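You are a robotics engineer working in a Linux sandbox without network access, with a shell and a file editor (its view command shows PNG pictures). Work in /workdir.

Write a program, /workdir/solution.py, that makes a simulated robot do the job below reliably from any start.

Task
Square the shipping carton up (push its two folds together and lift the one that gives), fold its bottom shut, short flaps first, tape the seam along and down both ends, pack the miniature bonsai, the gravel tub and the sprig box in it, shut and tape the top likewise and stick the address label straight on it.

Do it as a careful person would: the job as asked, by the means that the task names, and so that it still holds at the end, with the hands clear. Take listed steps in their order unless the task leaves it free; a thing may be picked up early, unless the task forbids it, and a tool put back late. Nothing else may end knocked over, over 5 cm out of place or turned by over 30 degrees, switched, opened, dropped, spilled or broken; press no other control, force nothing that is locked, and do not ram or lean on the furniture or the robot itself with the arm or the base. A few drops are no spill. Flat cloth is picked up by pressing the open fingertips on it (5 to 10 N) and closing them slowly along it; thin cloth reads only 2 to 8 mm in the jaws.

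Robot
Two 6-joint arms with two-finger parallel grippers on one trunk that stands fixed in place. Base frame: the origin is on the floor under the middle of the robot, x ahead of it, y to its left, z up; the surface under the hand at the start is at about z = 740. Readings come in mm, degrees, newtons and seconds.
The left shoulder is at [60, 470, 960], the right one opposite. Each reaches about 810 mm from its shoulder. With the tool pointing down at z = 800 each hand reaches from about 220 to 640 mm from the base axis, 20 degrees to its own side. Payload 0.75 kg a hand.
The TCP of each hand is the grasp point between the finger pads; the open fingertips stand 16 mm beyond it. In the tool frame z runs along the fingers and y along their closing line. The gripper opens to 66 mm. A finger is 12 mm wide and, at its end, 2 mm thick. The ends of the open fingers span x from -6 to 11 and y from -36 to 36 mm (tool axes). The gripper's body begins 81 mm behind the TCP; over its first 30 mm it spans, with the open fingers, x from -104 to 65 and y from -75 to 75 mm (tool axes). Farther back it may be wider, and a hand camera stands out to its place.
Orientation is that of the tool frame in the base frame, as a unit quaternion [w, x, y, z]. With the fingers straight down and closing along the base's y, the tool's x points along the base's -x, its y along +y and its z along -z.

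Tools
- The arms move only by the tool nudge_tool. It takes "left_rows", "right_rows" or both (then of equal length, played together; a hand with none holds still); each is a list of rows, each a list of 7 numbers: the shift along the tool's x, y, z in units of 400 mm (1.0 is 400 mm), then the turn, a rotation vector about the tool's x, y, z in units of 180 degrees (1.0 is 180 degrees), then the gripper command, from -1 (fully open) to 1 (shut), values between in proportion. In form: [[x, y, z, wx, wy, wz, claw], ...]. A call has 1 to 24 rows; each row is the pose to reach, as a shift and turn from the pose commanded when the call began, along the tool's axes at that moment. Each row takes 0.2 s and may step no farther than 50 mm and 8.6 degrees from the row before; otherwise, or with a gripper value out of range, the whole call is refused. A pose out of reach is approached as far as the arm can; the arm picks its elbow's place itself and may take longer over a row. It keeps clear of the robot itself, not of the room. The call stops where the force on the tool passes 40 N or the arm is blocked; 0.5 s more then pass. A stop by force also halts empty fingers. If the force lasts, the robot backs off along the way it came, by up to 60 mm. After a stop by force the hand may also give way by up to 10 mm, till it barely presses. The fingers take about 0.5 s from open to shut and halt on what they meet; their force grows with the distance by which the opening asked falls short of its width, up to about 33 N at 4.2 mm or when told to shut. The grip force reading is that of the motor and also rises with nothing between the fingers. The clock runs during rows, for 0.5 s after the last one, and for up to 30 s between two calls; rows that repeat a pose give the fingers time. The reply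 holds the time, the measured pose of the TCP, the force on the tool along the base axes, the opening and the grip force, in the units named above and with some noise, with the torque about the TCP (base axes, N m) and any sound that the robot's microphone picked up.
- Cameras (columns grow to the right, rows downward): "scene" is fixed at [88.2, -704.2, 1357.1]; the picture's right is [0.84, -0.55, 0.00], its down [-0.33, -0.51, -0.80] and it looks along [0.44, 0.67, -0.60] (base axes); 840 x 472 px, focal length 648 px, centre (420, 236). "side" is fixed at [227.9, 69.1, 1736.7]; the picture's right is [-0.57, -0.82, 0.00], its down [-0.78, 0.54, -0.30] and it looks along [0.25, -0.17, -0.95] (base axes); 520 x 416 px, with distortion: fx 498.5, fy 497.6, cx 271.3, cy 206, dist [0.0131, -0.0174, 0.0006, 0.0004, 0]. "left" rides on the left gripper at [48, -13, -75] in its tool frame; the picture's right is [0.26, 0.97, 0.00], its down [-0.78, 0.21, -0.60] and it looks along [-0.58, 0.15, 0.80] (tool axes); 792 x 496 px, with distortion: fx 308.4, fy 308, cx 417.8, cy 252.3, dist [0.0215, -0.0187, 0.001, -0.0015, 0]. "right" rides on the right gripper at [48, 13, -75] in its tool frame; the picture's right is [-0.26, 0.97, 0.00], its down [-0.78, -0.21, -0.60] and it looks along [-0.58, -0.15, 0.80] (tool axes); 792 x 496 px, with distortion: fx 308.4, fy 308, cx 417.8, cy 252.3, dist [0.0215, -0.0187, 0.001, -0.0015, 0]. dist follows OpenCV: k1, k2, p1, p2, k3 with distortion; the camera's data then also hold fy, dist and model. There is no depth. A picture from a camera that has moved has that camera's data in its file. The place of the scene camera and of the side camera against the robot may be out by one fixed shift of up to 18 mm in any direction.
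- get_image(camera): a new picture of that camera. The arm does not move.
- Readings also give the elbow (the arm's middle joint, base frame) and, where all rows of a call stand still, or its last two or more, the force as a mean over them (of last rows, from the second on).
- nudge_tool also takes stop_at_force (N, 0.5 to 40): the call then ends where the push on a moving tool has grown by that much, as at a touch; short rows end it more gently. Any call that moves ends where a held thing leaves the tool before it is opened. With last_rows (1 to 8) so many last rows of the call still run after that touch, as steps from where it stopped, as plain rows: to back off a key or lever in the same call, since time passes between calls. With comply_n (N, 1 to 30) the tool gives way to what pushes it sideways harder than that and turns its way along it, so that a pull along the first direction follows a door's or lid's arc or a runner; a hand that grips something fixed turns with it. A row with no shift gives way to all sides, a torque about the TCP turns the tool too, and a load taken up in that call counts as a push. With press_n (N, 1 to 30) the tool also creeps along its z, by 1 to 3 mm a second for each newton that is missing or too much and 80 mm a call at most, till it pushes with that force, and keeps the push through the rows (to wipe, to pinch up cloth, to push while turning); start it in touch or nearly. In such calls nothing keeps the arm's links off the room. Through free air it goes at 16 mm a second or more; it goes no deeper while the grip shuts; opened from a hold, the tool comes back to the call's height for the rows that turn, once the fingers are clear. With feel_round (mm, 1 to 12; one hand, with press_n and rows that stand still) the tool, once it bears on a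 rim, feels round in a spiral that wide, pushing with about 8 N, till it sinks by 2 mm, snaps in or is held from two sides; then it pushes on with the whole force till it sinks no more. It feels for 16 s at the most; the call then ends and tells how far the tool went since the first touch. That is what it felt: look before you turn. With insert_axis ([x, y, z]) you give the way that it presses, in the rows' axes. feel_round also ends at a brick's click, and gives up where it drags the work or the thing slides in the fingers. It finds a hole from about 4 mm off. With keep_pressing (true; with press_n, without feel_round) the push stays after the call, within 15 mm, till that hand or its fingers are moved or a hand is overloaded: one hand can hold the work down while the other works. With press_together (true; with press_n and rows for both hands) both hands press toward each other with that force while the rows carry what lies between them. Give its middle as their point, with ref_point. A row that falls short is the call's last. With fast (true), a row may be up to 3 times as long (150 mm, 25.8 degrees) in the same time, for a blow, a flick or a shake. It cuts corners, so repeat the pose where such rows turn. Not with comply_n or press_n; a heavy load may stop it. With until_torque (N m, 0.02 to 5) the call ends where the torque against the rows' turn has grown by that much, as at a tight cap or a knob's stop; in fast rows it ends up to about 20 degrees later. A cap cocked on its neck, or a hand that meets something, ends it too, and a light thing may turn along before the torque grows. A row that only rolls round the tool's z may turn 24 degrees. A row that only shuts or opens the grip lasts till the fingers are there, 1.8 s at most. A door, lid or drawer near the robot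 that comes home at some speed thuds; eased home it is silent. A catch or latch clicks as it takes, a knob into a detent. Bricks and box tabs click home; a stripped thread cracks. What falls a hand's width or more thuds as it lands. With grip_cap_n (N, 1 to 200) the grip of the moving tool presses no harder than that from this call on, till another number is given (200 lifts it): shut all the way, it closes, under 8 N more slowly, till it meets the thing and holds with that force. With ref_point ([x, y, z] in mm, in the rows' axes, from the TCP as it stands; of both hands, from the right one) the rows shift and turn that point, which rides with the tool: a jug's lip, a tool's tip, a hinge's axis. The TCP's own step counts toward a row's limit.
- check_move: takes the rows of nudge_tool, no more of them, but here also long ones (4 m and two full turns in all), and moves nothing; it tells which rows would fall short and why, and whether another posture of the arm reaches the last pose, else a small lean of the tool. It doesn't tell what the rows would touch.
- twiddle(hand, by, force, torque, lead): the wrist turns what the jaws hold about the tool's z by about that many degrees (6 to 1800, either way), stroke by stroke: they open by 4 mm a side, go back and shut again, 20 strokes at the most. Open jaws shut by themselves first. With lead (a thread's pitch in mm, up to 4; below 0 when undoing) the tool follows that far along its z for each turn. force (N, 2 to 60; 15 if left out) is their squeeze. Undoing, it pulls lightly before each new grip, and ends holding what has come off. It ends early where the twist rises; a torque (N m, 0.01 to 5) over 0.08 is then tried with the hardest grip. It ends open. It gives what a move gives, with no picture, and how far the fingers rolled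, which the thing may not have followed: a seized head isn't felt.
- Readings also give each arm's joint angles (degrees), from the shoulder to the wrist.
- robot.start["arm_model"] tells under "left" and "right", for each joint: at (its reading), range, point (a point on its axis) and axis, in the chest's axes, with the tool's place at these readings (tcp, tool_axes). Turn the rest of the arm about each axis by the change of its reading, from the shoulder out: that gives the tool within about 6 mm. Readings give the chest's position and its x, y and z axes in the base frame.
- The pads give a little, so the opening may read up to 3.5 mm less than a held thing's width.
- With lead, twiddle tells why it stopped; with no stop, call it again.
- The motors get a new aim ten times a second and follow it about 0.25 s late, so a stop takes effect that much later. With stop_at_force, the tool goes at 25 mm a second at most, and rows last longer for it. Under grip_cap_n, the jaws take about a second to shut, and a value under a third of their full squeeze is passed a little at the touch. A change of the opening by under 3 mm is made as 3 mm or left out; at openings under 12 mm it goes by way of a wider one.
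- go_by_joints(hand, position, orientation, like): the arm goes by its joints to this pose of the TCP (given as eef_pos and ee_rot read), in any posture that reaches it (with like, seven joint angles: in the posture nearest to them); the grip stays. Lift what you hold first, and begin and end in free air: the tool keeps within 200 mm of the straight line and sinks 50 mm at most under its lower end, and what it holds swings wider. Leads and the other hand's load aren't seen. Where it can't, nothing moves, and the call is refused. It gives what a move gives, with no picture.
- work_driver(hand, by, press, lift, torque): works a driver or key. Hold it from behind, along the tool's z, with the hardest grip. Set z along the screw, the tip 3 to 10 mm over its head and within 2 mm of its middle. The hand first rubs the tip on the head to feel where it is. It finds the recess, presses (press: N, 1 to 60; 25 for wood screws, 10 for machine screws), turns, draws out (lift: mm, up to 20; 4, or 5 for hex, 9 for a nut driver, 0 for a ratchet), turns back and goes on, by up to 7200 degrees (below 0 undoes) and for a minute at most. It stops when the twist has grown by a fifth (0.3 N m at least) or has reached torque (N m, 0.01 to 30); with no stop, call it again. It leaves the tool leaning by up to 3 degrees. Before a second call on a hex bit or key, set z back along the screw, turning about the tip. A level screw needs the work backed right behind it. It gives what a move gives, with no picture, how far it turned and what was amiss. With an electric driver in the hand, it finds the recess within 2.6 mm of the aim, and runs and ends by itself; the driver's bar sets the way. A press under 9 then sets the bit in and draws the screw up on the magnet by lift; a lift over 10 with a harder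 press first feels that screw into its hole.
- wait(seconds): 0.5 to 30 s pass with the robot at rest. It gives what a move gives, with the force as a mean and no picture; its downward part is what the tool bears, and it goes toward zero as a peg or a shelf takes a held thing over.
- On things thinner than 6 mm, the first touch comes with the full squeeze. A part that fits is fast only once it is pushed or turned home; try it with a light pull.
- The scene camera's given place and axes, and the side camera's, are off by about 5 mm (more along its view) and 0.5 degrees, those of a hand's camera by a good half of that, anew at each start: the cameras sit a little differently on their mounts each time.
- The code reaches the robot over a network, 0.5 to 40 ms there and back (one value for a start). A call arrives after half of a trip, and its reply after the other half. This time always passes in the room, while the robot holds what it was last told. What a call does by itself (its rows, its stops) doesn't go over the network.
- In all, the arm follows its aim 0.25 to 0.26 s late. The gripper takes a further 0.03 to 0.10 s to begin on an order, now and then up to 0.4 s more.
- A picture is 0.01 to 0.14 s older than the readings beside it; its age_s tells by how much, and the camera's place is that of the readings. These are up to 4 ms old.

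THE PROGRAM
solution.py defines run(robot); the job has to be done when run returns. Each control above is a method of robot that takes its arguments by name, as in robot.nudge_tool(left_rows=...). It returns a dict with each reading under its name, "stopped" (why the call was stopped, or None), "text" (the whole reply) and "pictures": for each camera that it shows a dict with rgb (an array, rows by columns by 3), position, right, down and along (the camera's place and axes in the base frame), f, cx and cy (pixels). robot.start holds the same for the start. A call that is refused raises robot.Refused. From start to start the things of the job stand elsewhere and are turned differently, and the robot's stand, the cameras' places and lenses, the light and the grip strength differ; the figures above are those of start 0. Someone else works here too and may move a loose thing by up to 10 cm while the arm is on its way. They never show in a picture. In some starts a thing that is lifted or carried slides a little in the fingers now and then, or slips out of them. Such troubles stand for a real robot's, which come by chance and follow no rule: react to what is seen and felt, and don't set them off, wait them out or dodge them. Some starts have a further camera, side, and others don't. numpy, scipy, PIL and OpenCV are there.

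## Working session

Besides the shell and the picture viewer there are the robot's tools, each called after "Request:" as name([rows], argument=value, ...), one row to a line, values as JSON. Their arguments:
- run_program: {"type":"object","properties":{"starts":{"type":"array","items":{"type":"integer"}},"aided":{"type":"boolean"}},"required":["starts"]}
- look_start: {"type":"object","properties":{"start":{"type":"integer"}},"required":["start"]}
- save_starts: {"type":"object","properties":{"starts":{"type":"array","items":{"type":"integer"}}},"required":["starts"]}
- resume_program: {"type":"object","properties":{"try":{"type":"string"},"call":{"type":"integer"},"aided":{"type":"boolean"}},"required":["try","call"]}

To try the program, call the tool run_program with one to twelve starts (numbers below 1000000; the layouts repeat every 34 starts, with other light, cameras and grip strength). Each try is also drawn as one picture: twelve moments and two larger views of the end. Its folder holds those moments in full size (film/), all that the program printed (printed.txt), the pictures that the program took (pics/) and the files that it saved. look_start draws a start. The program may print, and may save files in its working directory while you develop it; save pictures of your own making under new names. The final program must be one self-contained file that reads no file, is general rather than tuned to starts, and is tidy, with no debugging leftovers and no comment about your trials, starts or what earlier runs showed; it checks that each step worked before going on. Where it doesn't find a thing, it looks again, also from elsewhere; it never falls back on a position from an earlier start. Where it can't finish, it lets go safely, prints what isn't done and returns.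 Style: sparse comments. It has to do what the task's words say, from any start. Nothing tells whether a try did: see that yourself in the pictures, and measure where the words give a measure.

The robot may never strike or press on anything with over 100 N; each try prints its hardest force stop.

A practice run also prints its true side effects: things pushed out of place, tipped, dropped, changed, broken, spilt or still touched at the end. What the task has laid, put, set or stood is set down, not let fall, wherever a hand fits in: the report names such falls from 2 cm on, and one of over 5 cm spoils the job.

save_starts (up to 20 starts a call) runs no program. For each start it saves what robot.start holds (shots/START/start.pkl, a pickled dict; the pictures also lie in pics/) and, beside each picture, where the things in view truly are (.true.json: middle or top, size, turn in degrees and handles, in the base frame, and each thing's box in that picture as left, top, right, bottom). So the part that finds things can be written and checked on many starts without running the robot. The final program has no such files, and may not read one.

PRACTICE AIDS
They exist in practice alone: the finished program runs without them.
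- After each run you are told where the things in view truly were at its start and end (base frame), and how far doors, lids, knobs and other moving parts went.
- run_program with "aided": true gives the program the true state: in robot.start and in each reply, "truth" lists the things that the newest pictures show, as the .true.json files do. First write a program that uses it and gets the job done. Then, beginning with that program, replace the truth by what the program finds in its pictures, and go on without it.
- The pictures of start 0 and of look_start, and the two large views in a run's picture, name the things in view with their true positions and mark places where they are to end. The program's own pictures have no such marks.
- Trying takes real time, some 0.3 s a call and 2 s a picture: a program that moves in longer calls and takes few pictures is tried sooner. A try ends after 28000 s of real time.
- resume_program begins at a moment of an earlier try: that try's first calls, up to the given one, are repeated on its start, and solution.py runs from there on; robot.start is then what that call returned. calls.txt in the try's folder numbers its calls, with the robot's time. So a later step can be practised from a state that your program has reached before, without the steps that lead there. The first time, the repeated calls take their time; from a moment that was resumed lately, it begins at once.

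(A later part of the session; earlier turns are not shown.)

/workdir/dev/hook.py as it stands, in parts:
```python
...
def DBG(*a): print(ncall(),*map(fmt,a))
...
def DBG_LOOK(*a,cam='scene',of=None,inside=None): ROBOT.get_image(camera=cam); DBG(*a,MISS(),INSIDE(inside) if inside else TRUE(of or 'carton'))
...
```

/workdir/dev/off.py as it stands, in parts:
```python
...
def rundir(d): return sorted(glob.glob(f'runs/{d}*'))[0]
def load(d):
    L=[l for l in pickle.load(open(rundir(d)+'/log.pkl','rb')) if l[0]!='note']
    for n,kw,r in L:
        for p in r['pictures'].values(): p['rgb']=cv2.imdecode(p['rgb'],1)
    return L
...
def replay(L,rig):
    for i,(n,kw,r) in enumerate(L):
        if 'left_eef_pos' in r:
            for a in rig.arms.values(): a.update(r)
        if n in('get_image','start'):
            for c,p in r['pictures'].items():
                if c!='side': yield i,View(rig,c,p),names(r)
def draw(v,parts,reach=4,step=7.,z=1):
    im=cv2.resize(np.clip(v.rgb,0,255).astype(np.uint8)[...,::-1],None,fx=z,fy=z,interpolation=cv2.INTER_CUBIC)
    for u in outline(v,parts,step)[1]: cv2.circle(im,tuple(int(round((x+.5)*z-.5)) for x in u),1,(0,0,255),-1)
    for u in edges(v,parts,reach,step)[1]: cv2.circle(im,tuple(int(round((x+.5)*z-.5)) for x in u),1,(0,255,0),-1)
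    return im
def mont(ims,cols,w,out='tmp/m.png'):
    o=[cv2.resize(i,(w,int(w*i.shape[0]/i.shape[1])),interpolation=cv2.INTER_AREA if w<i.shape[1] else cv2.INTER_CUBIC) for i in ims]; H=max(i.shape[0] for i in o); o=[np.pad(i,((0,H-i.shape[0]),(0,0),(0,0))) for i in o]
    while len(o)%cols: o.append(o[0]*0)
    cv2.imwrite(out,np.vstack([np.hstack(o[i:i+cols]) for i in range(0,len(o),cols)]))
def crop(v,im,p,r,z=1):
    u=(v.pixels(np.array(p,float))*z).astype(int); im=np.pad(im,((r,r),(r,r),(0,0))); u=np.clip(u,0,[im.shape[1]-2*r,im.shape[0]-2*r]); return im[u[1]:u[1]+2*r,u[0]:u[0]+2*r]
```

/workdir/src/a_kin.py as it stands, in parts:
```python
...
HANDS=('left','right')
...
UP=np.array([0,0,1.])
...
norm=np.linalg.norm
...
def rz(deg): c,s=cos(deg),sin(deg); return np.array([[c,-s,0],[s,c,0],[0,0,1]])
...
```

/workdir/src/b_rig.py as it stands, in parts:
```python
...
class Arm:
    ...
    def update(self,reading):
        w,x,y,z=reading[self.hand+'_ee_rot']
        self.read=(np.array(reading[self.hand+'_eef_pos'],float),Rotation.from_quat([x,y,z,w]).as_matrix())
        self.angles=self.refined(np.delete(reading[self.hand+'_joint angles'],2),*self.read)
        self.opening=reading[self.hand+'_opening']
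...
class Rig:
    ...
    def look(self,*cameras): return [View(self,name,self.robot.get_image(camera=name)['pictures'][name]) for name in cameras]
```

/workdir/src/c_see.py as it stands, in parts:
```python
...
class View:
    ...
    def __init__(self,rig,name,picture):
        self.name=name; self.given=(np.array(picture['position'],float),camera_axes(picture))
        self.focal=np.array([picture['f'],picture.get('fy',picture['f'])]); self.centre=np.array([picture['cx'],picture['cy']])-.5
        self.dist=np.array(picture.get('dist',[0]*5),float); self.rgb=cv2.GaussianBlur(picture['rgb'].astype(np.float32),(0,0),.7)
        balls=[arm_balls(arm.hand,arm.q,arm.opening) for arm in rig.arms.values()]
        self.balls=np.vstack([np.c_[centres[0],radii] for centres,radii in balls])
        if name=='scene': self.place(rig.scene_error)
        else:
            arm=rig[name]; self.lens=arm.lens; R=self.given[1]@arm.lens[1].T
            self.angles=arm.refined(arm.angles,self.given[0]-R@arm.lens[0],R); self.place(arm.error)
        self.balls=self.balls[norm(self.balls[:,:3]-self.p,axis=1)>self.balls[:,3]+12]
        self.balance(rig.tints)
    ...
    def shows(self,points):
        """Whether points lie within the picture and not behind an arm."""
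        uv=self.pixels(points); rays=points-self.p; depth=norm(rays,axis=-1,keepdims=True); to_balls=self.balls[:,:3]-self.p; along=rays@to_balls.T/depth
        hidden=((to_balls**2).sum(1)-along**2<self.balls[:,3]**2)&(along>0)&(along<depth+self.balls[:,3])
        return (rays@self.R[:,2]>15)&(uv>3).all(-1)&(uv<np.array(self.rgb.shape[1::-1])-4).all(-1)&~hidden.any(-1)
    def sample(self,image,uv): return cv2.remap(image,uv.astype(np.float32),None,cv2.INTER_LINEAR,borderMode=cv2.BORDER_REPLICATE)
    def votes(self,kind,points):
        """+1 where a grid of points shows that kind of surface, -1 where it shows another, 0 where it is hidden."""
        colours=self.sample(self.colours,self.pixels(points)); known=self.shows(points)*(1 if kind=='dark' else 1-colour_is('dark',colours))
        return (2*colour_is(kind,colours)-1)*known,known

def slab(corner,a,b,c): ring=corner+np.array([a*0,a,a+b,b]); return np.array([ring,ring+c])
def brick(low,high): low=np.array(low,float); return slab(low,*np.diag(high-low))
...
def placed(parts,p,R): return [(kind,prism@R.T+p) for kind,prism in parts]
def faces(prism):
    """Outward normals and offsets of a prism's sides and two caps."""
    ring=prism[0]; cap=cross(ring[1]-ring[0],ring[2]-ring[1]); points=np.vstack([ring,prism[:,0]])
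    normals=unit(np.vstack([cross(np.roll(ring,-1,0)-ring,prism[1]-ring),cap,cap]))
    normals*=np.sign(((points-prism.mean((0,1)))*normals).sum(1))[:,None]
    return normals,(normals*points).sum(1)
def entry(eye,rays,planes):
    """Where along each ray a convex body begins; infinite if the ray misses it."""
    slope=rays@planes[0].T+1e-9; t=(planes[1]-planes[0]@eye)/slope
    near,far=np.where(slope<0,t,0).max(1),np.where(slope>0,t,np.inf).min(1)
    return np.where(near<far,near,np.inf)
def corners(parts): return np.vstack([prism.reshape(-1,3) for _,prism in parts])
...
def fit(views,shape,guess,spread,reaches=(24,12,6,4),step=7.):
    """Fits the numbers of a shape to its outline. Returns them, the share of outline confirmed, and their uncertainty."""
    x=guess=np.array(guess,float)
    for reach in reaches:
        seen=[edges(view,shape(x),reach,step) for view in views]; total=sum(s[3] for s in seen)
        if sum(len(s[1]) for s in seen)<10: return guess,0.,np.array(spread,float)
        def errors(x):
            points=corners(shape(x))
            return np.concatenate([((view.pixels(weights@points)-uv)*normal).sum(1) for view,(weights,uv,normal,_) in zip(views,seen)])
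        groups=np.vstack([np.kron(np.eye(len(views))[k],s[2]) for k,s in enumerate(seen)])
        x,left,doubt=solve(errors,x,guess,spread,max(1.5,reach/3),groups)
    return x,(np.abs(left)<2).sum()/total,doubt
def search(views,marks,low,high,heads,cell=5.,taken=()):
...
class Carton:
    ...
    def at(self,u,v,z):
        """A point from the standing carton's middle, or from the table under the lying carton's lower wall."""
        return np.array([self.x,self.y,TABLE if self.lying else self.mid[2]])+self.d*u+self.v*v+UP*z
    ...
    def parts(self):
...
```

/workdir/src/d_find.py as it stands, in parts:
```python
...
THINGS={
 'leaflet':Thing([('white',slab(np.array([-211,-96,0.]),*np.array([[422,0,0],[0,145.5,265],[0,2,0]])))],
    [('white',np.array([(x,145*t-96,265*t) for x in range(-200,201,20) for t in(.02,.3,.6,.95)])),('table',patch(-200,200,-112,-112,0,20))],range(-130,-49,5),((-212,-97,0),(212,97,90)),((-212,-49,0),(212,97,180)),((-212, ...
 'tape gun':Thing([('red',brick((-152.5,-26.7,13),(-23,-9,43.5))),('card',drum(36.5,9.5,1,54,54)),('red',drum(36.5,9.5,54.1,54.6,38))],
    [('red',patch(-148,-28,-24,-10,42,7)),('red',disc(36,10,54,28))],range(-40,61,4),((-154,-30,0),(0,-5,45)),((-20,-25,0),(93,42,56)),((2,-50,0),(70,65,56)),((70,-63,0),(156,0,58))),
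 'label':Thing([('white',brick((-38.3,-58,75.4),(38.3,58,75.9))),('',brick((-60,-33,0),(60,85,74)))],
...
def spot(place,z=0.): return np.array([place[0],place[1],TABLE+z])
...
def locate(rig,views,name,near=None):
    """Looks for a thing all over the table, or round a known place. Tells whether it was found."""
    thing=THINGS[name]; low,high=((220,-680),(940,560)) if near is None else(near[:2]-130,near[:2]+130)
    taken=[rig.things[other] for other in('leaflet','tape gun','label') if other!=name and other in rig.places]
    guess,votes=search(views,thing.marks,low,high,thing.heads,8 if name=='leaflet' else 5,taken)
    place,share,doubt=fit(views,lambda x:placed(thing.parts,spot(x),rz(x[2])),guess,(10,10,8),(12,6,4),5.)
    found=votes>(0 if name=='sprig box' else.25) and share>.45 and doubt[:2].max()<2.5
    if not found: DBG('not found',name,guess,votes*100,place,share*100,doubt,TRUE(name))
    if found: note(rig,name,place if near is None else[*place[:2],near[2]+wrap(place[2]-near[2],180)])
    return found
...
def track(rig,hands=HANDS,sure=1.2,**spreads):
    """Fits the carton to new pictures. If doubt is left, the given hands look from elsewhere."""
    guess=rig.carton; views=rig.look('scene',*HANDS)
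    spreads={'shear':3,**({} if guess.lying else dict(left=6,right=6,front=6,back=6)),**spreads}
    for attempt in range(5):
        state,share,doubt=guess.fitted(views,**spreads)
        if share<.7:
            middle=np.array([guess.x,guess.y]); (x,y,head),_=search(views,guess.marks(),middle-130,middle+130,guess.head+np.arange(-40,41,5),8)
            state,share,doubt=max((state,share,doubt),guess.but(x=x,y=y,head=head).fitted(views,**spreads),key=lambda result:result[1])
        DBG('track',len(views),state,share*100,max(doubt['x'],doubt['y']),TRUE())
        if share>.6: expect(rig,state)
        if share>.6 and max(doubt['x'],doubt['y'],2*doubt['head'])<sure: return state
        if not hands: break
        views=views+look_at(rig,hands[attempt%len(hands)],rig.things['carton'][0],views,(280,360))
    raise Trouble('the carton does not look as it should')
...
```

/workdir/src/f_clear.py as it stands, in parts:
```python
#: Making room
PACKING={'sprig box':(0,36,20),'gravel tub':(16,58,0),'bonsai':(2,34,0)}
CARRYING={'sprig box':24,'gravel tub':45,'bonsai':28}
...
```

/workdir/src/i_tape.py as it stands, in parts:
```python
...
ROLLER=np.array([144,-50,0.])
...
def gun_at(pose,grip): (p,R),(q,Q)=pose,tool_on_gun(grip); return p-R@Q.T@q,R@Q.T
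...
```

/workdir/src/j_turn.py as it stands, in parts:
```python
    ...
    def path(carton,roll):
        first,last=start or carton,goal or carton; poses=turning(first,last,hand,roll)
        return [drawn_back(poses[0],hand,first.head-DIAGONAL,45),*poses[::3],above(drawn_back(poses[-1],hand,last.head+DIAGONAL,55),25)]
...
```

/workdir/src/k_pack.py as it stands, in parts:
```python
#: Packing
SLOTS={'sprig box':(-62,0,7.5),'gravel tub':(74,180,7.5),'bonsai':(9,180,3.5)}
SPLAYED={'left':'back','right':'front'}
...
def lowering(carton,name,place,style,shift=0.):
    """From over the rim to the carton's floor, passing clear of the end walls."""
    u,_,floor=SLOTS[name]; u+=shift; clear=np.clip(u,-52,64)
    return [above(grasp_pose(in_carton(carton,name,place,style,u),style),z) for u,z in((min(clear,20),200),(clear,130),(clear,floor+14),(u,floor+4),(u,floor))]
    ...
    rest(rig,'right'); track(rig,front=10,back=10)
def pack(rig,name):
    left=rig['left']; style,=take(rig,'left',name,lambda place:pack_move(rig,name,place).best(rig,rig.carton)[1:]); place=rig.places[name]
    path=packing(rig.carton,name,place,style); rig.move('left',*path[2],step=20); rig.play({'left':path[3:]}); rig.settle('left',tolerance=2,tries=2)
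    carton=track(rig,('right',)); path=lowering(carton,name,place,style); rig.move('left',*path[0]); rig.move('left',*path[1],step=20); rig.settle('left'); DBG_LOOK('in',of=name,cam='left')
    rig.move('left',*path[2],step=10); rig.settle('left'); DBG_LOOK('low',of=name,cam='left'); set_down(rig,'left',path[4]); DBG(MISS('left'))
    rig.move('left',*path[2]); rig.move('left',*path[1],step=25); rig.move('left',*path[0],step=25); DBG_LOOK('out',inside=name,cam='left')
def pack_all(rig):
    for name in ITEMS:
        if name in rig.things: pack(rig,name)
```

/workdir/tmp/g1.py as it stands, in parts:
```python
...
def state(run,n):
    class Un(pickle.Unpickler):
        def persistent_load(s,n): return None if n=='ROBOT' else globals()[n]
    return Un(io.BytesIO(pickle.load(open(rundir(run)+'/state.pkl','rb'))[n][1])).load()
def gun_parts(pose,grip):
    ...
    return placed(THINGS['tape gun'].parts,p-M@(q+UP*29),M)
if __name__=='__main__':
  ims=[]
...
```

```bash
cd /workdir; cat > tmp/v.py <<'E'
import sys; sys.path.insert(0,'dev'); from off import *
import io
def state(run,n):
    class Un(pickle.Unpickler):
        def persistent_load(s,n): return None if n=='ROBOT' else globals()[n]
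    return Un(io.BytesIO(pickle.load(open(rundir(run)+'/state.pkl','rb'))[n][1])).load()
def views(run):
    "rig at the last snapshot and {call: View}"
    S=pickle.load(open(rundir(run)+'/state.pkl','rb')); rig=state(run,max(S)); off=S[min(S)][0]; L=load(run)
    if off: L[0][2]['pictures']={}
    return rig,{i+off:(v,T) for i,v,T in replay(L,rig)}
def pic(v): return np.clip(v.rgb,0,255).astype(np.uint8)[...,::-1].copy()
if __name__=='__main__':
    # v.py run cols width calls...
    rig,V=views(sys.argv[1]); print({k:v[0].name[0] for k,v in V.items()} if len(sys.argv)<5 else '')
    if len(sys.argv)>4: mont([pic(V[int(k)][0]) for k in sys.argv[4:]],int(sys.argv[2]),int(sys.argv[3]))
E
cat > tmp/b1.py <<'E'
from v import *
rig,V=views('084'); ims=[]
for k in(647,648):
    v=V[k][0]; ims.append(crop(v,draw(v,placed(THINGS['bonsai'].parts,spot((360,309)),rz(0)),step=5.,z=3),(360,309,790),200,3))
ims+=[pic(V[k][0]) for k in(645,546)]
mont(ims,4,480)
E
python3 tmp/b1.py
```

```text
(no output)
```

View /workdir/tmp/m.png

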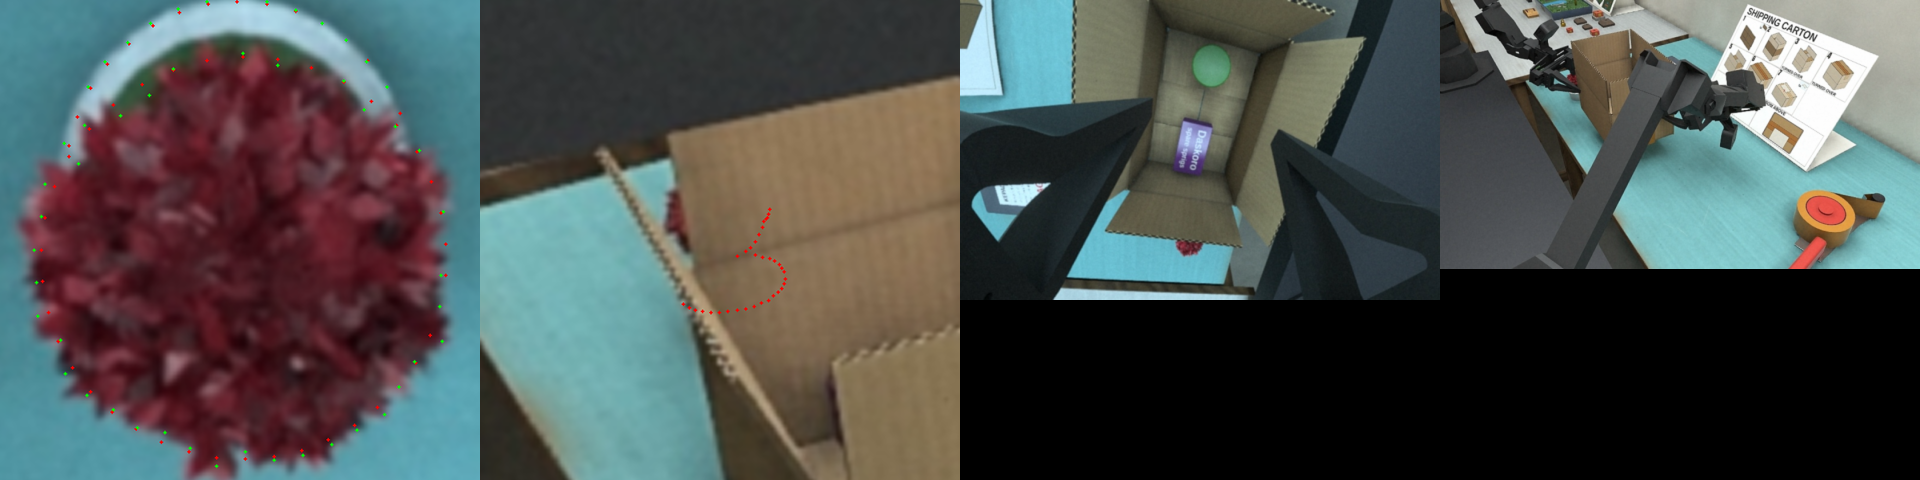

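```bash
cd /workdir; python3 - <<'E'
import sys; sys.path.insert(0,'/workdir/tmp'); from sub import sub
sub('c_see.py',
"self.name=name; self.given=","self.name=name; self.screens=(); self.given=",
"""        \"\"\"Whether points lie within the picture and not behind an arm.\"\"\"""","""        \"\"\"Whether points lie within the picture and not behind an arm or a screen.\"\"\"""",
"""(along<depth+self.balls[:,3])
        return (rays@self.R[:,2]>15)&(uv>3).all(-1)&(uv<np.array(self.rgb.shape[1::-1])-4).all(-1)&~hidden.any(-1)
""","""(along<depth+self.balls[:,3])
        shown=(rays@self.R[:,2]>15)&(uv>3).all(-1)&(uv<np.array(self.rgb.shape[1::-1])-4).all(-1)&~hidden.any(-1)
        for planes in self.screens: shown[shown]=entry(self.p,rays[shown],planes)>.97
        return shown
    def past(self,carton):
        \"\"\"This view, for things that the carton may hide.\"\"\"
        view=copy(self); view.screens=[faces(board) for _,board in carton.parts()] if carton else()
        return view
""",
"""    return x,(np.abs(left)<2).sum()/total,doubt""",
"""    close=np.concatenate([np.maximum(2,1.8*view.focal[0]/norm(s[0]@corners(shape(x))-view.p,axis=1)) for view,s in zip(views,seen)])
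    return x,(np.abs(left)<close).sum()/total,doubt""")
sub('d_find.py',"    thing=THINGS[name]; low,high=","    views=[view.past(rig.carton) for view in views]; thing=THINGS[name]; low,high=")
sub('f_clear.py',"(16,58,0)","(21,58,0)")
sub('k_pack.py',"(74,180,7.5)","(79,180,7.5)","(9,180,3.5)","(12,180,3.5)","np.clip(u,-52,64)","np.clip(u,-52,68)",
"""DBG_LOOK('out',inside=name,cam='left')
""","""DBG_LOOK('out',inside=name,cam='left')
    DBG(packed(rig,name))
""",
"def pack(rig,name):","""def packed(rig,name):
    \"\"\"Where along the carton an item is seen to stand, if it does.\"\"\"
    carton=rig.carton; u,_,floor=SLOTS[name]; views=[view.past(carton) for view in rig.look('left')]
    x,share,doubt=fit(views,lambda x:placed(THINGS[name].parts,spot(carton.at(x[0],x[1],0),floor),rz(carton.head+x[2])),(u,0,0),(10,10,8),(24,12,6,4),5.); DBG(x,share*100,doubt)
    return x[0] if share>.4 else None
def pack(rig,name):""")
E
./bd 99 084_start0 14
```

```text
resume 084_start0 call 584
```

Request:
resume_program(try="084_start0", call=584, aided=true)

```text
start 0: the program ran to its end; ended at 1224 s after 455 calls; force stops 0; side effects: post label is still touched; picture: runs/085_start0/film.png
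truly, at the start (base frame, mm): shipping carton middle [378.0, -83.0, 742.0], turned -62.0 degrees; miniature bonsai middle [362.0, 198.0, 783.0], turned 145.0 degrees; shipping carton inside top [334.0, -106.0, 818.0], turned -62.0 degrees; gravel tub middle [288.0, 104.0, 771.0], turned -175.0 degrees; sprig box middle [497.0, 205.0, 757.0], turned 128.0 degrees; address label middle [607.0, 207.0, 815.0], turned -89.0 degrees; shipping carton left bottom flap middle [282.0, -94.0, 748.0], turned to 0.0 degrees (shut 90.0, open 0.0); shipping carton front bottom flap middle [294.0, -127.0, 742.0], turned to 0.0 degrees (shut 90.0, open 0.0); shipping carton left wall middle [361.0, -52.0, 748.0], turned to 2.0 degrees (shut 90.0, open 0.0); shipping carton back bottom flap middle [364.0, -260.0, 751.0], turned to 0.0 degrees (shut 90.0, open 0.0); shipping carton back wall middle [447.0, -216.0, 751.0], turned to 178.0 degrees (shut 90.0, open 0.0); shipping carton right bottom flap middle [384.0, -289.0, 744.0], turned to -0.0 degrees (shut 90.0, open 0.0); shipping carton right wall middle [464.0, -247.0, 744.0], turned to 2.0 degrees (shut 90.0, open 0.0); shipping carton left top flap middle [441.0, -11.0, 748.0], turned to 0.0 degrees (shut 90.0, open 0.0); shipping carton front top flap middle [461.0, -40.0, 742.0], turned to 0.0 degrees (shut 90.0, open 0.0); label feeder middle [633.0, 208.0, 777.0], turned -89.0 degrees
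truly, at the end (base frame, mm): shipping carton middle [381.0, 16.0, 797.0], turned -67.0 degrees; miniature bonsai middle [314.0, -25.0, 786.0], turned -68.0 degrees; shipping carton inside top [311.0, -14.0, 748.0], turned -67.0 degrees; sprig box middle [283.0, 40.0, 765.0], turned 113.0 degrees; address label middle [160.0, -47.0, 832.0], turned 88.0 degrees; red tape gun middle [573.0, -470.0, 769.0], turned 12.0 degrees; shipping carton right wall middle [355.0, -118.0, 797.0], turned to 89.3 degrees (shut 90.0, open 0.0); shipping carton right top flap middle [340.0, -83.0, 849.0], turned to 89.7 degrees (shut 90.0, open 0.0); shipping carton left wall middle [267.0, 88.0, 797.0], turned to 89.3 degrees (shut 90.0, open 0.0); shipping carton left top flap middle [282.0, 53.0, 849.0], turned to 89.7 degrees (shut 90.0, open 0.0); shipping carton back top flap middle [276.0, -31.0, 853.0], turned to 89.9 degrees (shut 90.0, open 0.0); shipping carton right bottom flap middle [340.0, -83.0, 745.0], turned to 89.7 degrees (shut 90.0, open 0.0); label feeder middle [633.0, 208.0, 777.0], turned -89.0 degrees
truly, parts that move: shipping carton left bottom flap turns from 90 (shut) to 0 (open) degrees: 0 at the start, 0 to 90 on the way, 89.7 at the end; shipping carton front bottom flap turns from 90 (shut) to 0 (open) degrees: 0 at the start, 0 to 90.3 on the way, 90 at the end; shipping carton left wall turns from 90 (shut) to 0 (open) degrees: 2 at the start, 2 to 89.3 on the way, 89.3 at the end; shipping carton back bottom flap turns from 90 (shut) to 0 (open) degrees: 0 at the start, 0 to 90.3 on the way, 90 at the end; shipping carton back wall turns from 90 (shut) to 0 (open) degrees: 178 at the start, 90.7 to 178 on the way, 90.7 at the end; shipping carton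 right bottom flap turns from 90 (shut) to 0 (open) degrees: -0 at the start, -0 to 90 on the way, 89.7 at the end; shipping carton right wall turns from 90 (shut) to 0 (open) degrees: 2 at the start, 2 to 89.3 on the way, 89.3 at the end; shipping carton left top flap turns from 90 (shut) to 0 (open) degrees: 0 at the start, 0 to 141.1 on the way, 89.7 at the end
```

```bash
cd /workdir; ./out "" "" 150 | grep -v " hold [0-9]"
```

```text
# runs/085_start0
== 14 pack #584
588 not found sprig box 495,305,-40 27 496,306,-40 62 7.6,6.5,0.6 |T 494,309,757 y139 t0
594 take sprig box 489,311,-40 |T 494,309,757 y139 t0 0,0,36,20
597 opening 49
603 track 3 <375,71,-94.5 s91.9B 0.5,0.7,-21,-18.8> 92 0.8 |T 378,70 y-95 t90 kt-20 ft-19 lw89
610 in l:-0.3,0.8,0.1 r:-1.6,0.1,-2.2 |T 380,122,888 y84 t0
613 low l:0.5,-0.2,-0.4 r:-1.7,0,-2.2 |T 381,120,779 y84 t0
616 l:-0.8,0.6,-1.7
620 out l:-0.3,-0.3,-4.6 r:-1.8,0,-2.1 |uvz -62,-1.9,-32 y-1 t0
621 -63,-2.1,-2.7 59 0.9,0.8,1.6
621 -63
624 take gravel tub 300,460,0 |T 304,459,771 y-119 t0 0,21,58,0
629 opening 51
635 track 3 <375,71,-94.5 s91.5B 0.1,0.1,-21,-19.9> 94 0.8 |T 376,70 y-95 t90 kt-20 ft-19 lw89
640 in l:-0.3,-0.1,-0.1 r:-2,-0.3,-1.8 |T 370,4,901 y-34 t1
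646 low l:-0.6,-0.3,-0.3 r:-2,-0.3,-1.7 |T 370,3,793 y-33 t0
649 l:-0.9,-1,0.2
653 out l:-1.6,-3.9,-2.2 r:-2.1,-0.3,-1.7 |uvz 80,-1.5,-19 y-29 t0
654 79,-1.5,0.3 86 0.7,0.8,5.8
654 79
657 take bonsai 360,308,0 |T 364,307,783 y159 t0 340,2,34,0
661 opening 53
666 track 3 <375,71,-94.7 s91.3B 0.1,0.1,-20,-20> 75 1.3 |T 376,70 y-95 t90 kt-20 ft-19 lw89 rt-1
668 track 4 <375,72,-94.6 s91.4B 0.9,-0.6,-21,-19.2> 83 0.8 |T 376,70 y-95 t90 kt-20 ft-19 lw89 rt-1
672 in l:0,0,-0.7 r:0.1,2.1,1 |T 376,60,913 y-95 t0
674 low l:0.1,-0.1,-0.6 r:0.4,2.3,1.2 |T 376,60,801 y-96 t0
677 l:-0.5,0.2,3.3
681 out l:-0.2,1,-4.4 r:0.4,2.8,1.5 |uvz 9.7,-1.7,-10 y-1 t0
682 11.8,-1.1,1.4 74 0.6,0.6,4.5
682 11.8
== 15 short #682
688 track 3 <374,72,-94.6 s91.4B 2.5,1.7,-21,-20> 83 0.9 |T 376,70 y-95 t90 kt-20 ft-19 lw89 rt-1
696 edge l:2.2,0.3,3.7 r:1.7,1.8,5.5 |T 378,70 y-95 t90 kt-20 ft-19 lt60 lw89 rt59
700 track 3 <375,73,-94.9 s91.5B 29,29,-22,-20> 85 0.6 |T 378,70 y-95 t90 kt-20 ft-19 lt28 lw89 rt27
706 track 3 <376,72,-94.8 s91.5B 29,27,-18.3,-18.2> 90 0.6 |T 378,70 y-95 t90 kt-20 ft-19 lt28 lw89 rt27
713 over l:-2.5,-5.6,0.7 r:0.5,0.4,0 |T 378,70 y-95 t90 kt-20 lt141 lw89 rt105
719 track 3 <375,71,-95.0 s91.8B 86,93,-18.8,-19.5> 90 1 |T 378,70 y-95 t90 kt-20 ft-19 lt85 rt94
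== 16 long #719
729 track 3 <376,74,-94.5 s91.8B 86,93,-25,-20> 66 0.8 |T 378,70 y-95 t90 kt-20 ft-19 lt85 lw89 rt92
734 pinch 2.2
738 creased l:-0.5,0.2,-1.9 r:-0.1,-1.9,-0.8 |T 378,70 y-95 t90 kt-20 ft72 lt89 lw89 rt90
745 track 3 <374,73,-94.7 s90.6B 86,93,-21,41> 59 0.7 |T 378,70 y-95 t90 kt-20 ft40 lt87 lw89 rt88
752 track 4 <375,73,-95.0 s91.1B 86,93,-21,41> 78 0.4 |T 378,70 y-95 t90 kt-20 ft40 lt87 rt87
757 track 3 <376,72,-94.9 s91.6B 86,83,-21,39> 95 0.8 |T 378,70 y-95 t90 kt-20 ft40 lt87 lw89 rt84
757 station <420,-165,-45.0 s90.0B 86,83,-21,39> 18.8 8.4,9.2,10,10,10
765 track 3 <376,73,-95.1 s92.3B 86,83,-18.8,44> 73 1.2 |T 378,70 y-95 t90 kt-20 ft40 lt87 lw89 rt84
770 pinch 2.2
779 creased l:0.1,0.7,-1.5 r:-1.5,-1.2,-2.4 |T 422,-166 y-45 t90 kt70 ft40 lt90 lw89 rt89
786 track 3 <419,-164,-44.2 s90.6B 86,83,40,39> 91 0.5 |T 422,-166 y-45 t90 kt40 ft40 lt87 lw89 rt87
== 17 hold #786
795 track 3 <419,-164,-44.1 s90.7B 86,83,40,41> 91 0.6 |T 422,-166 y-45 t90 kt40 ft40 lt87 lw89 rt87
812 track 3 <420,-162,-44.8 s90.8B 90,90,99,91> 94 0.6 |T 421,-166 y-45 t90 kt90 ft90 lt90 lw89 rt90
== 18 gun #812
815 gun 557,-471,12.3 50,0 |T 555,-474,769 y12 t0
822 opening 22
== 19 tape #823
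829 grip -41,-17,0.1,48,0.8,0.1 81 0.4 22 l:0.9,1.1,-0.1 r:0.5,0.3,-1.9 |T 421,-166 y-45 t90 kt90 ft90 lt90 lw89 rt90
839 126,12,141,-8,0 trim 2.2 rip
847 126,50,130,-8,0 trim 5.2 rip,rip
848 wall l:0.9,1.1,0 r:-3.3,-0.4,-6.4 |T 421,-166 y-45 t90 kt90 ft90 lt90 lw89 rt90
853 129,79,126,0,0 trim 1.7 
855 grip -42,-16.3,0.5,48,0.1,-1.7 79 0.5 22 l:1,1.1,-0.1 r:1,-3,-3.3 |T 421,-166 y-45 t90 kt90 ft90 lt90 lw89 rt90
855 -42,-16.3,0.5,48,0.1,-1.7
862 103,69,124,0,-8 trim 2.9 rip
885 -10,69,91,0,-8 trim 8 rip
886 half l:-1.7,-0.5,0.1 r:25,-37,-21 |T 415,-168 y-47 t90 kt90 ft90 lt90 lw89 rt90
913 -104,69,54,0,-8 trim 8 
924 -128,51,33,1,0 trim -1.2 
926 grip -54,-17.2,-3.2,60,-0.3,-2.5 68 0.4 22 l:0,0.4,-0.7 r:7,-1.9,10.6 |T 308,-28 y-60 t90 kt90 ft90 lt90 lw89 rt90
926 -54,-17.2,-3.2,60,-0.3,-2.5
937 -126,10,32,8,0 trim 5.2 
938 end l:-1.2,1.2,-0.3 r:34,-19.1,8.3 |T 308,-28 y-60 t90 kt90 ft90 lt90 lw89 rt90
945 -126,10,56,7,0 trim 5.6 snap
946 cut l:-1.2,1.2,-0.3 r:27,-21,0.2 |T 308,-28 y-60 t90 kt90 ft90 lt90 lw89 rt90
951 -150,117,60,0,0 trim 0.6 
956 track 3 <305,-18,-61.7 s90.3B 90,90,99,91> 28 4.5 |T 311,-15 y-67 t90 kt90 ft90 lt90 lw89 rt90
958 track 4 <294,-31,-14.9 s90.9B 90,90,99,91> 11.1 2.2 |T 311,-15 y-67 t90 kt90 ft90 lt90 lw89 rt90
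960 track 5 <309,-14,-66.1 s90.6B 90,90,99,91> 58 0.5 |T 311,-15 y-67 t90 kt90 ft90 lt90 lw89 rt90
962 track 6 <309,-14,-66.0 s90.4B 90,90,99,91> 66 0.5 |T 311,-15 y-67 t90 kt90 ft90 lt90 lw89 rt90
962 rips 3 2 0
== 20 gun back #962
972 gun back 557,-471,12.3 l:1.2,0.3,1 r:-0.3,-1.4,-2.8 |T 573,-470,769 y12 t0
== 21 peel #972
977 602,208,-88 |T 607,207,815 y-89 t0
982 grip l:2.4,-0.5,7.7 r:1.6,-1.3,0.8 |T 608,207,821 y-89 t0
988 peeled l:1.2,0.3,-1.1 r:2.2,-1.1,2.1 |T 500,206,898 y-88 t35
== 22 stick #989
998 track 3 <310,-15,-66.3 s90.7B 90,90,99,91> 86 0.6 |T 311,-15 y-67 t90 kt90 ft90 lt90 lw89 rt90
999 over l:-4,-1.6,-0.9 r:1.6,-0.2,-1.4 |uvz -30,-151,35 y-25 t0
1007 50 l:-4.9,-1.8,-1 r:1.7,0.8,-0.6 |uvz -30,-151,35 y-25 t0
1010 35 l:-6.8,-3.1,-0.8 r:1.8,1,-0.5 |uvz -30,-151,35 y-25 t0
1013 20 l:-6.7,-3,-0.1 r:1.8,1.2,-0.5 |uvz -30,-151,35 y-25 t0
1016 6 l:-6.3,-4.2,4.6 r:1.7,1.5,-0.6 |uvz -30,-152,35 y-25 t0
1037 done l:-2.1,-1.1,-4.7 r:2.2,0.7,-2.9 |uvz -30,-151,35 y-25 t0
== 23 finish #1037
end 1039 1223.6
```

```bash
cd /workdir; cat > tmp/r1.py <<'E'
from v import *
def trace(run,a,b,snap,grip=None):
    S=pickle.load(open(rundir(run)+'/state.pkl','rb')); off=S[min(S)][0]; rig=state(run,snap); L=load(run); C=rig.carton; g=state(run,snap+1).gun if grip is None else grip; A=np.stack([C.d,C.v,UP],1)
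    for i in range(a,b):
        n,kw,r=L[i-off]
        if n!='nudge_tool': continue
        rig['right'].update(r); c,G=gun_at(rig['right'].pose,g); print(i,np.round((c+G@ROLLER-C.mid)@A).astype(int),'sw %.0f'%np.degrees(np.arctan2(-G[2,0],G[:,0]@C.d)),'F',np.round(np.array(r['right_force'])@A).astype(int),r.get('heard') or '',end=' | ' if i%2 else '\n')
if __name__=='__main__':
    trace('084',402,426,10); print(); trace('085',848,876,19)
    rig,V=views('085'); mont([pic(V[k][0])[:330,330:770] for k in(848,855,886)],3,600)
E
python3 tmp/r1.py
```

```text
403 [112   2  62] sw 133 F [ 4  2 -6]  | 404 [123   4  60] sw 130 F [ 5  4 -3] 
405 [127   4  65] sw 128 F [ 1  1 -7]  | 406 [127   1  72] sw 128 F [ 0  1 -7] 
407 [130   1  78] sw 127 F [ 1  0 -7]  | 410 [123   0  77] sw 126 F [ 7  5 -3] 
411 [116   1  78] sw 126 F [ 5  6 -3]  | 412 [110   1  78] sw 125 F [ 6  5 -4] 
413 [104  -1  77] sw 125 F [ 6  5 -3]  | 414 [107   1  69] sw 124 F [7 4 0] 
415 [111   0  65] sw 122 F [5 3 3] rip | 416 [119   1  57] sw 119 F [5 3 6] 
417 [112   1  56] sw 119 F [4 3 5]  | 418 [108   0  56] sw 117 F [5 3 5] 
419 [102   0  57] sw 116 F [5 4 6]  | 420 [97 -1 57] sw 114 F [4 2 5] rip
421 [92  0 57] sw 113 F [4 3 5]  | 422 [87  0 57] sw 112 F [4 4 5] 
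423 [82 -1 58] sw 111 F [3 3 4] rip | 424 [76  0 58] sw 110 F [4 2 5] 
425 [70 -1 58] sw 108 F [4 3 4]  | 
849 [110   2  61] sw 133 F [ 7  4 -6]  | 850 [125   3  60] sw 129 F [ 6  5 -4] 
851 [128   3  64] sw 128 F [ 3  3 -5]  | 852 [131   3  70] sw 127 F [ 1  0 -8] 
853 [131   1  76] sw 126 F [ 2  1 -6]  | 856 [126   0  76] sw 126 F [ 5  4 -4] 
857 [119   0  75] sw 125 F [ 6  5 -4]  | 858 [112   0  77] sw 125 F [ 4  4 -4] 
859 [107   0  75] sw 124 F [ 5  5 -6]  | 860 [109   2  70] sw 123 F [ 7  3 -1] 
861 [119   1  61] sw 120 F [5 3 0] rip | 862 [127  -7  44] sw 117 F [ 3  2 -3] 
863 [126  -7  36] sw 116 F [ 7  4 -4]  | 864 [125  -7  37] sw 115 F [ 8  3 -4] 
865 [124  -5  37] sw 113 F [ 9  4 -5]  | 866 [121  -4  38] sw 112 F [ 9  3 -3] rip
867 [119  -4  39] sw 110 F [10  4 -3]  | 868 [116  -4  40] sw 109 F [11  4 -3] 
869 [112  -4  40] sw 107 F [10  4 -4]  | 870 [107  -3  41] sw 106 F [ 8  3 -4] 
871 [106  -4  40] sw 104 F [10  5 -4]  | 872 [102  -5  41] sw 103 F [10  4 -5] 
873 [101  -7  41] sw 101 F [11  4 -4]  | 874 [100  -7  42] sw 100 F [13  4 -5] 
875 [96 -7 43] sw 99 F [12  5 -6]  | 
```

View /workdir/tmp/m.png

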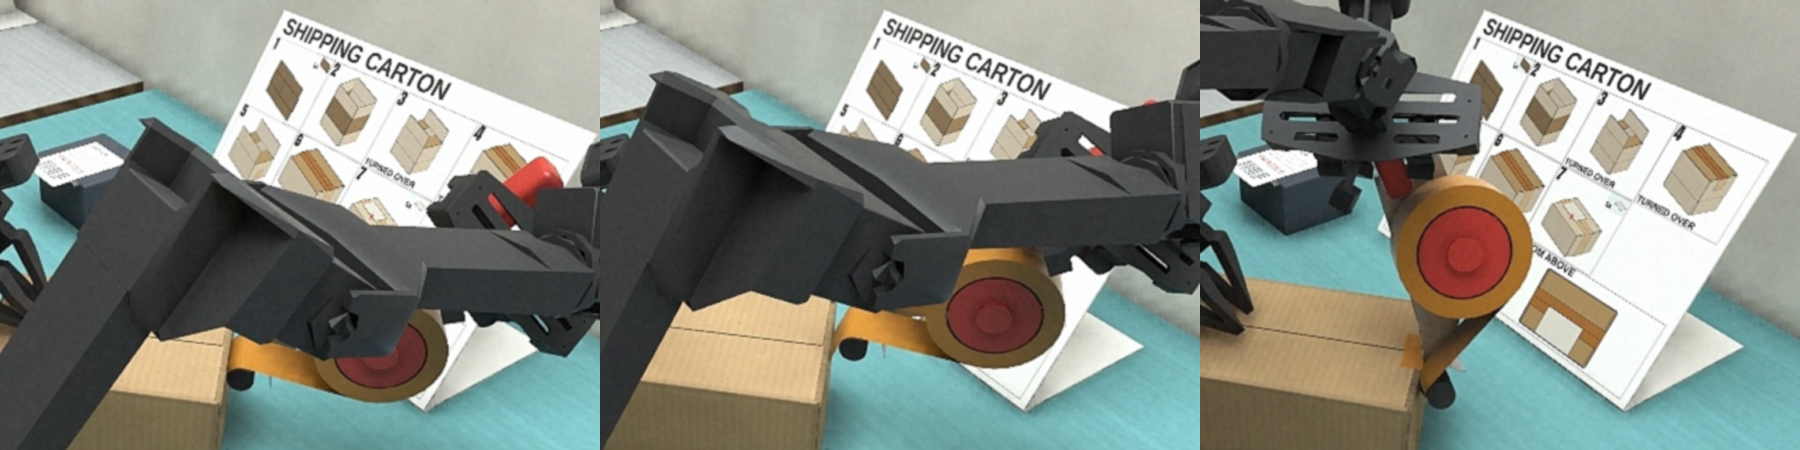

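```bash
cd /workdir; cat > tmp/lg.py <<'E'
# lg.py run a b [hand] : compact log of calls
from v import *
run,a,b=sys.argv[1],int(sys.argv[2]),int(sys.argv[3]); H=[h for h in HANDS if len(sys.argv)<5 or h[0] in sys.argv[4]]
S=pickle.load(open(rundir(run)+'/state.pkl','rb')); off=S[min(S)][0]; L=pickle.load(open(rundir(run)+'/log.pkl','rb')); I=lambda x:','.join('%d'%round(v) for v in x)
for i in range(a,min(b,off+len(L))):
    n,kw,r=L[i-off]
    if n=='get_image': print(i,'pic',kw['camera']); continue
    print(i,n[:5],*[f"{h[0]}{len(kw.get(h+'_rows',[]))} {I(r[h+'_eef_pos'])} F{I(r[h+'_force'])} o{r[h+'_opening']}" for h in H],r.get('heard') or '',r.get('stopped') or '')
E
python3 tmp/lg.py 085 986 1000 l; cat > tmp/b1.py <<'E'
from v import *
rig,V=views('085'); mont([pic(V[k][0]) for k in(982,988,989,996,997,998)],3,520)
E
python3 tmp/b1.py
```

```text
986 nudge l8 470,204,884 F2,-3,-3 o0.0  
987 nudge l10 440,203,924 F3,-2,-2 o0.0  
988 pic left
989 pic scene
990 nudge l17 274,71,1038 F-2,4,-1 o11.8  
991 nudge l17 148,-1,1025 F1,0,3 o11.8  
992 nudge l17 265,22,964 F0,0,1 o11.8  
993 nudge l0 266,23,963 F0,0,2 o11.8  
994 nudge l0 266,23,962 F0,1,1 o11.8  
995 nudge l1 264,22,963 F0,0,-4 o11.8  
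996 pic scene
997 pic left
998 pic right
999 pic right
```

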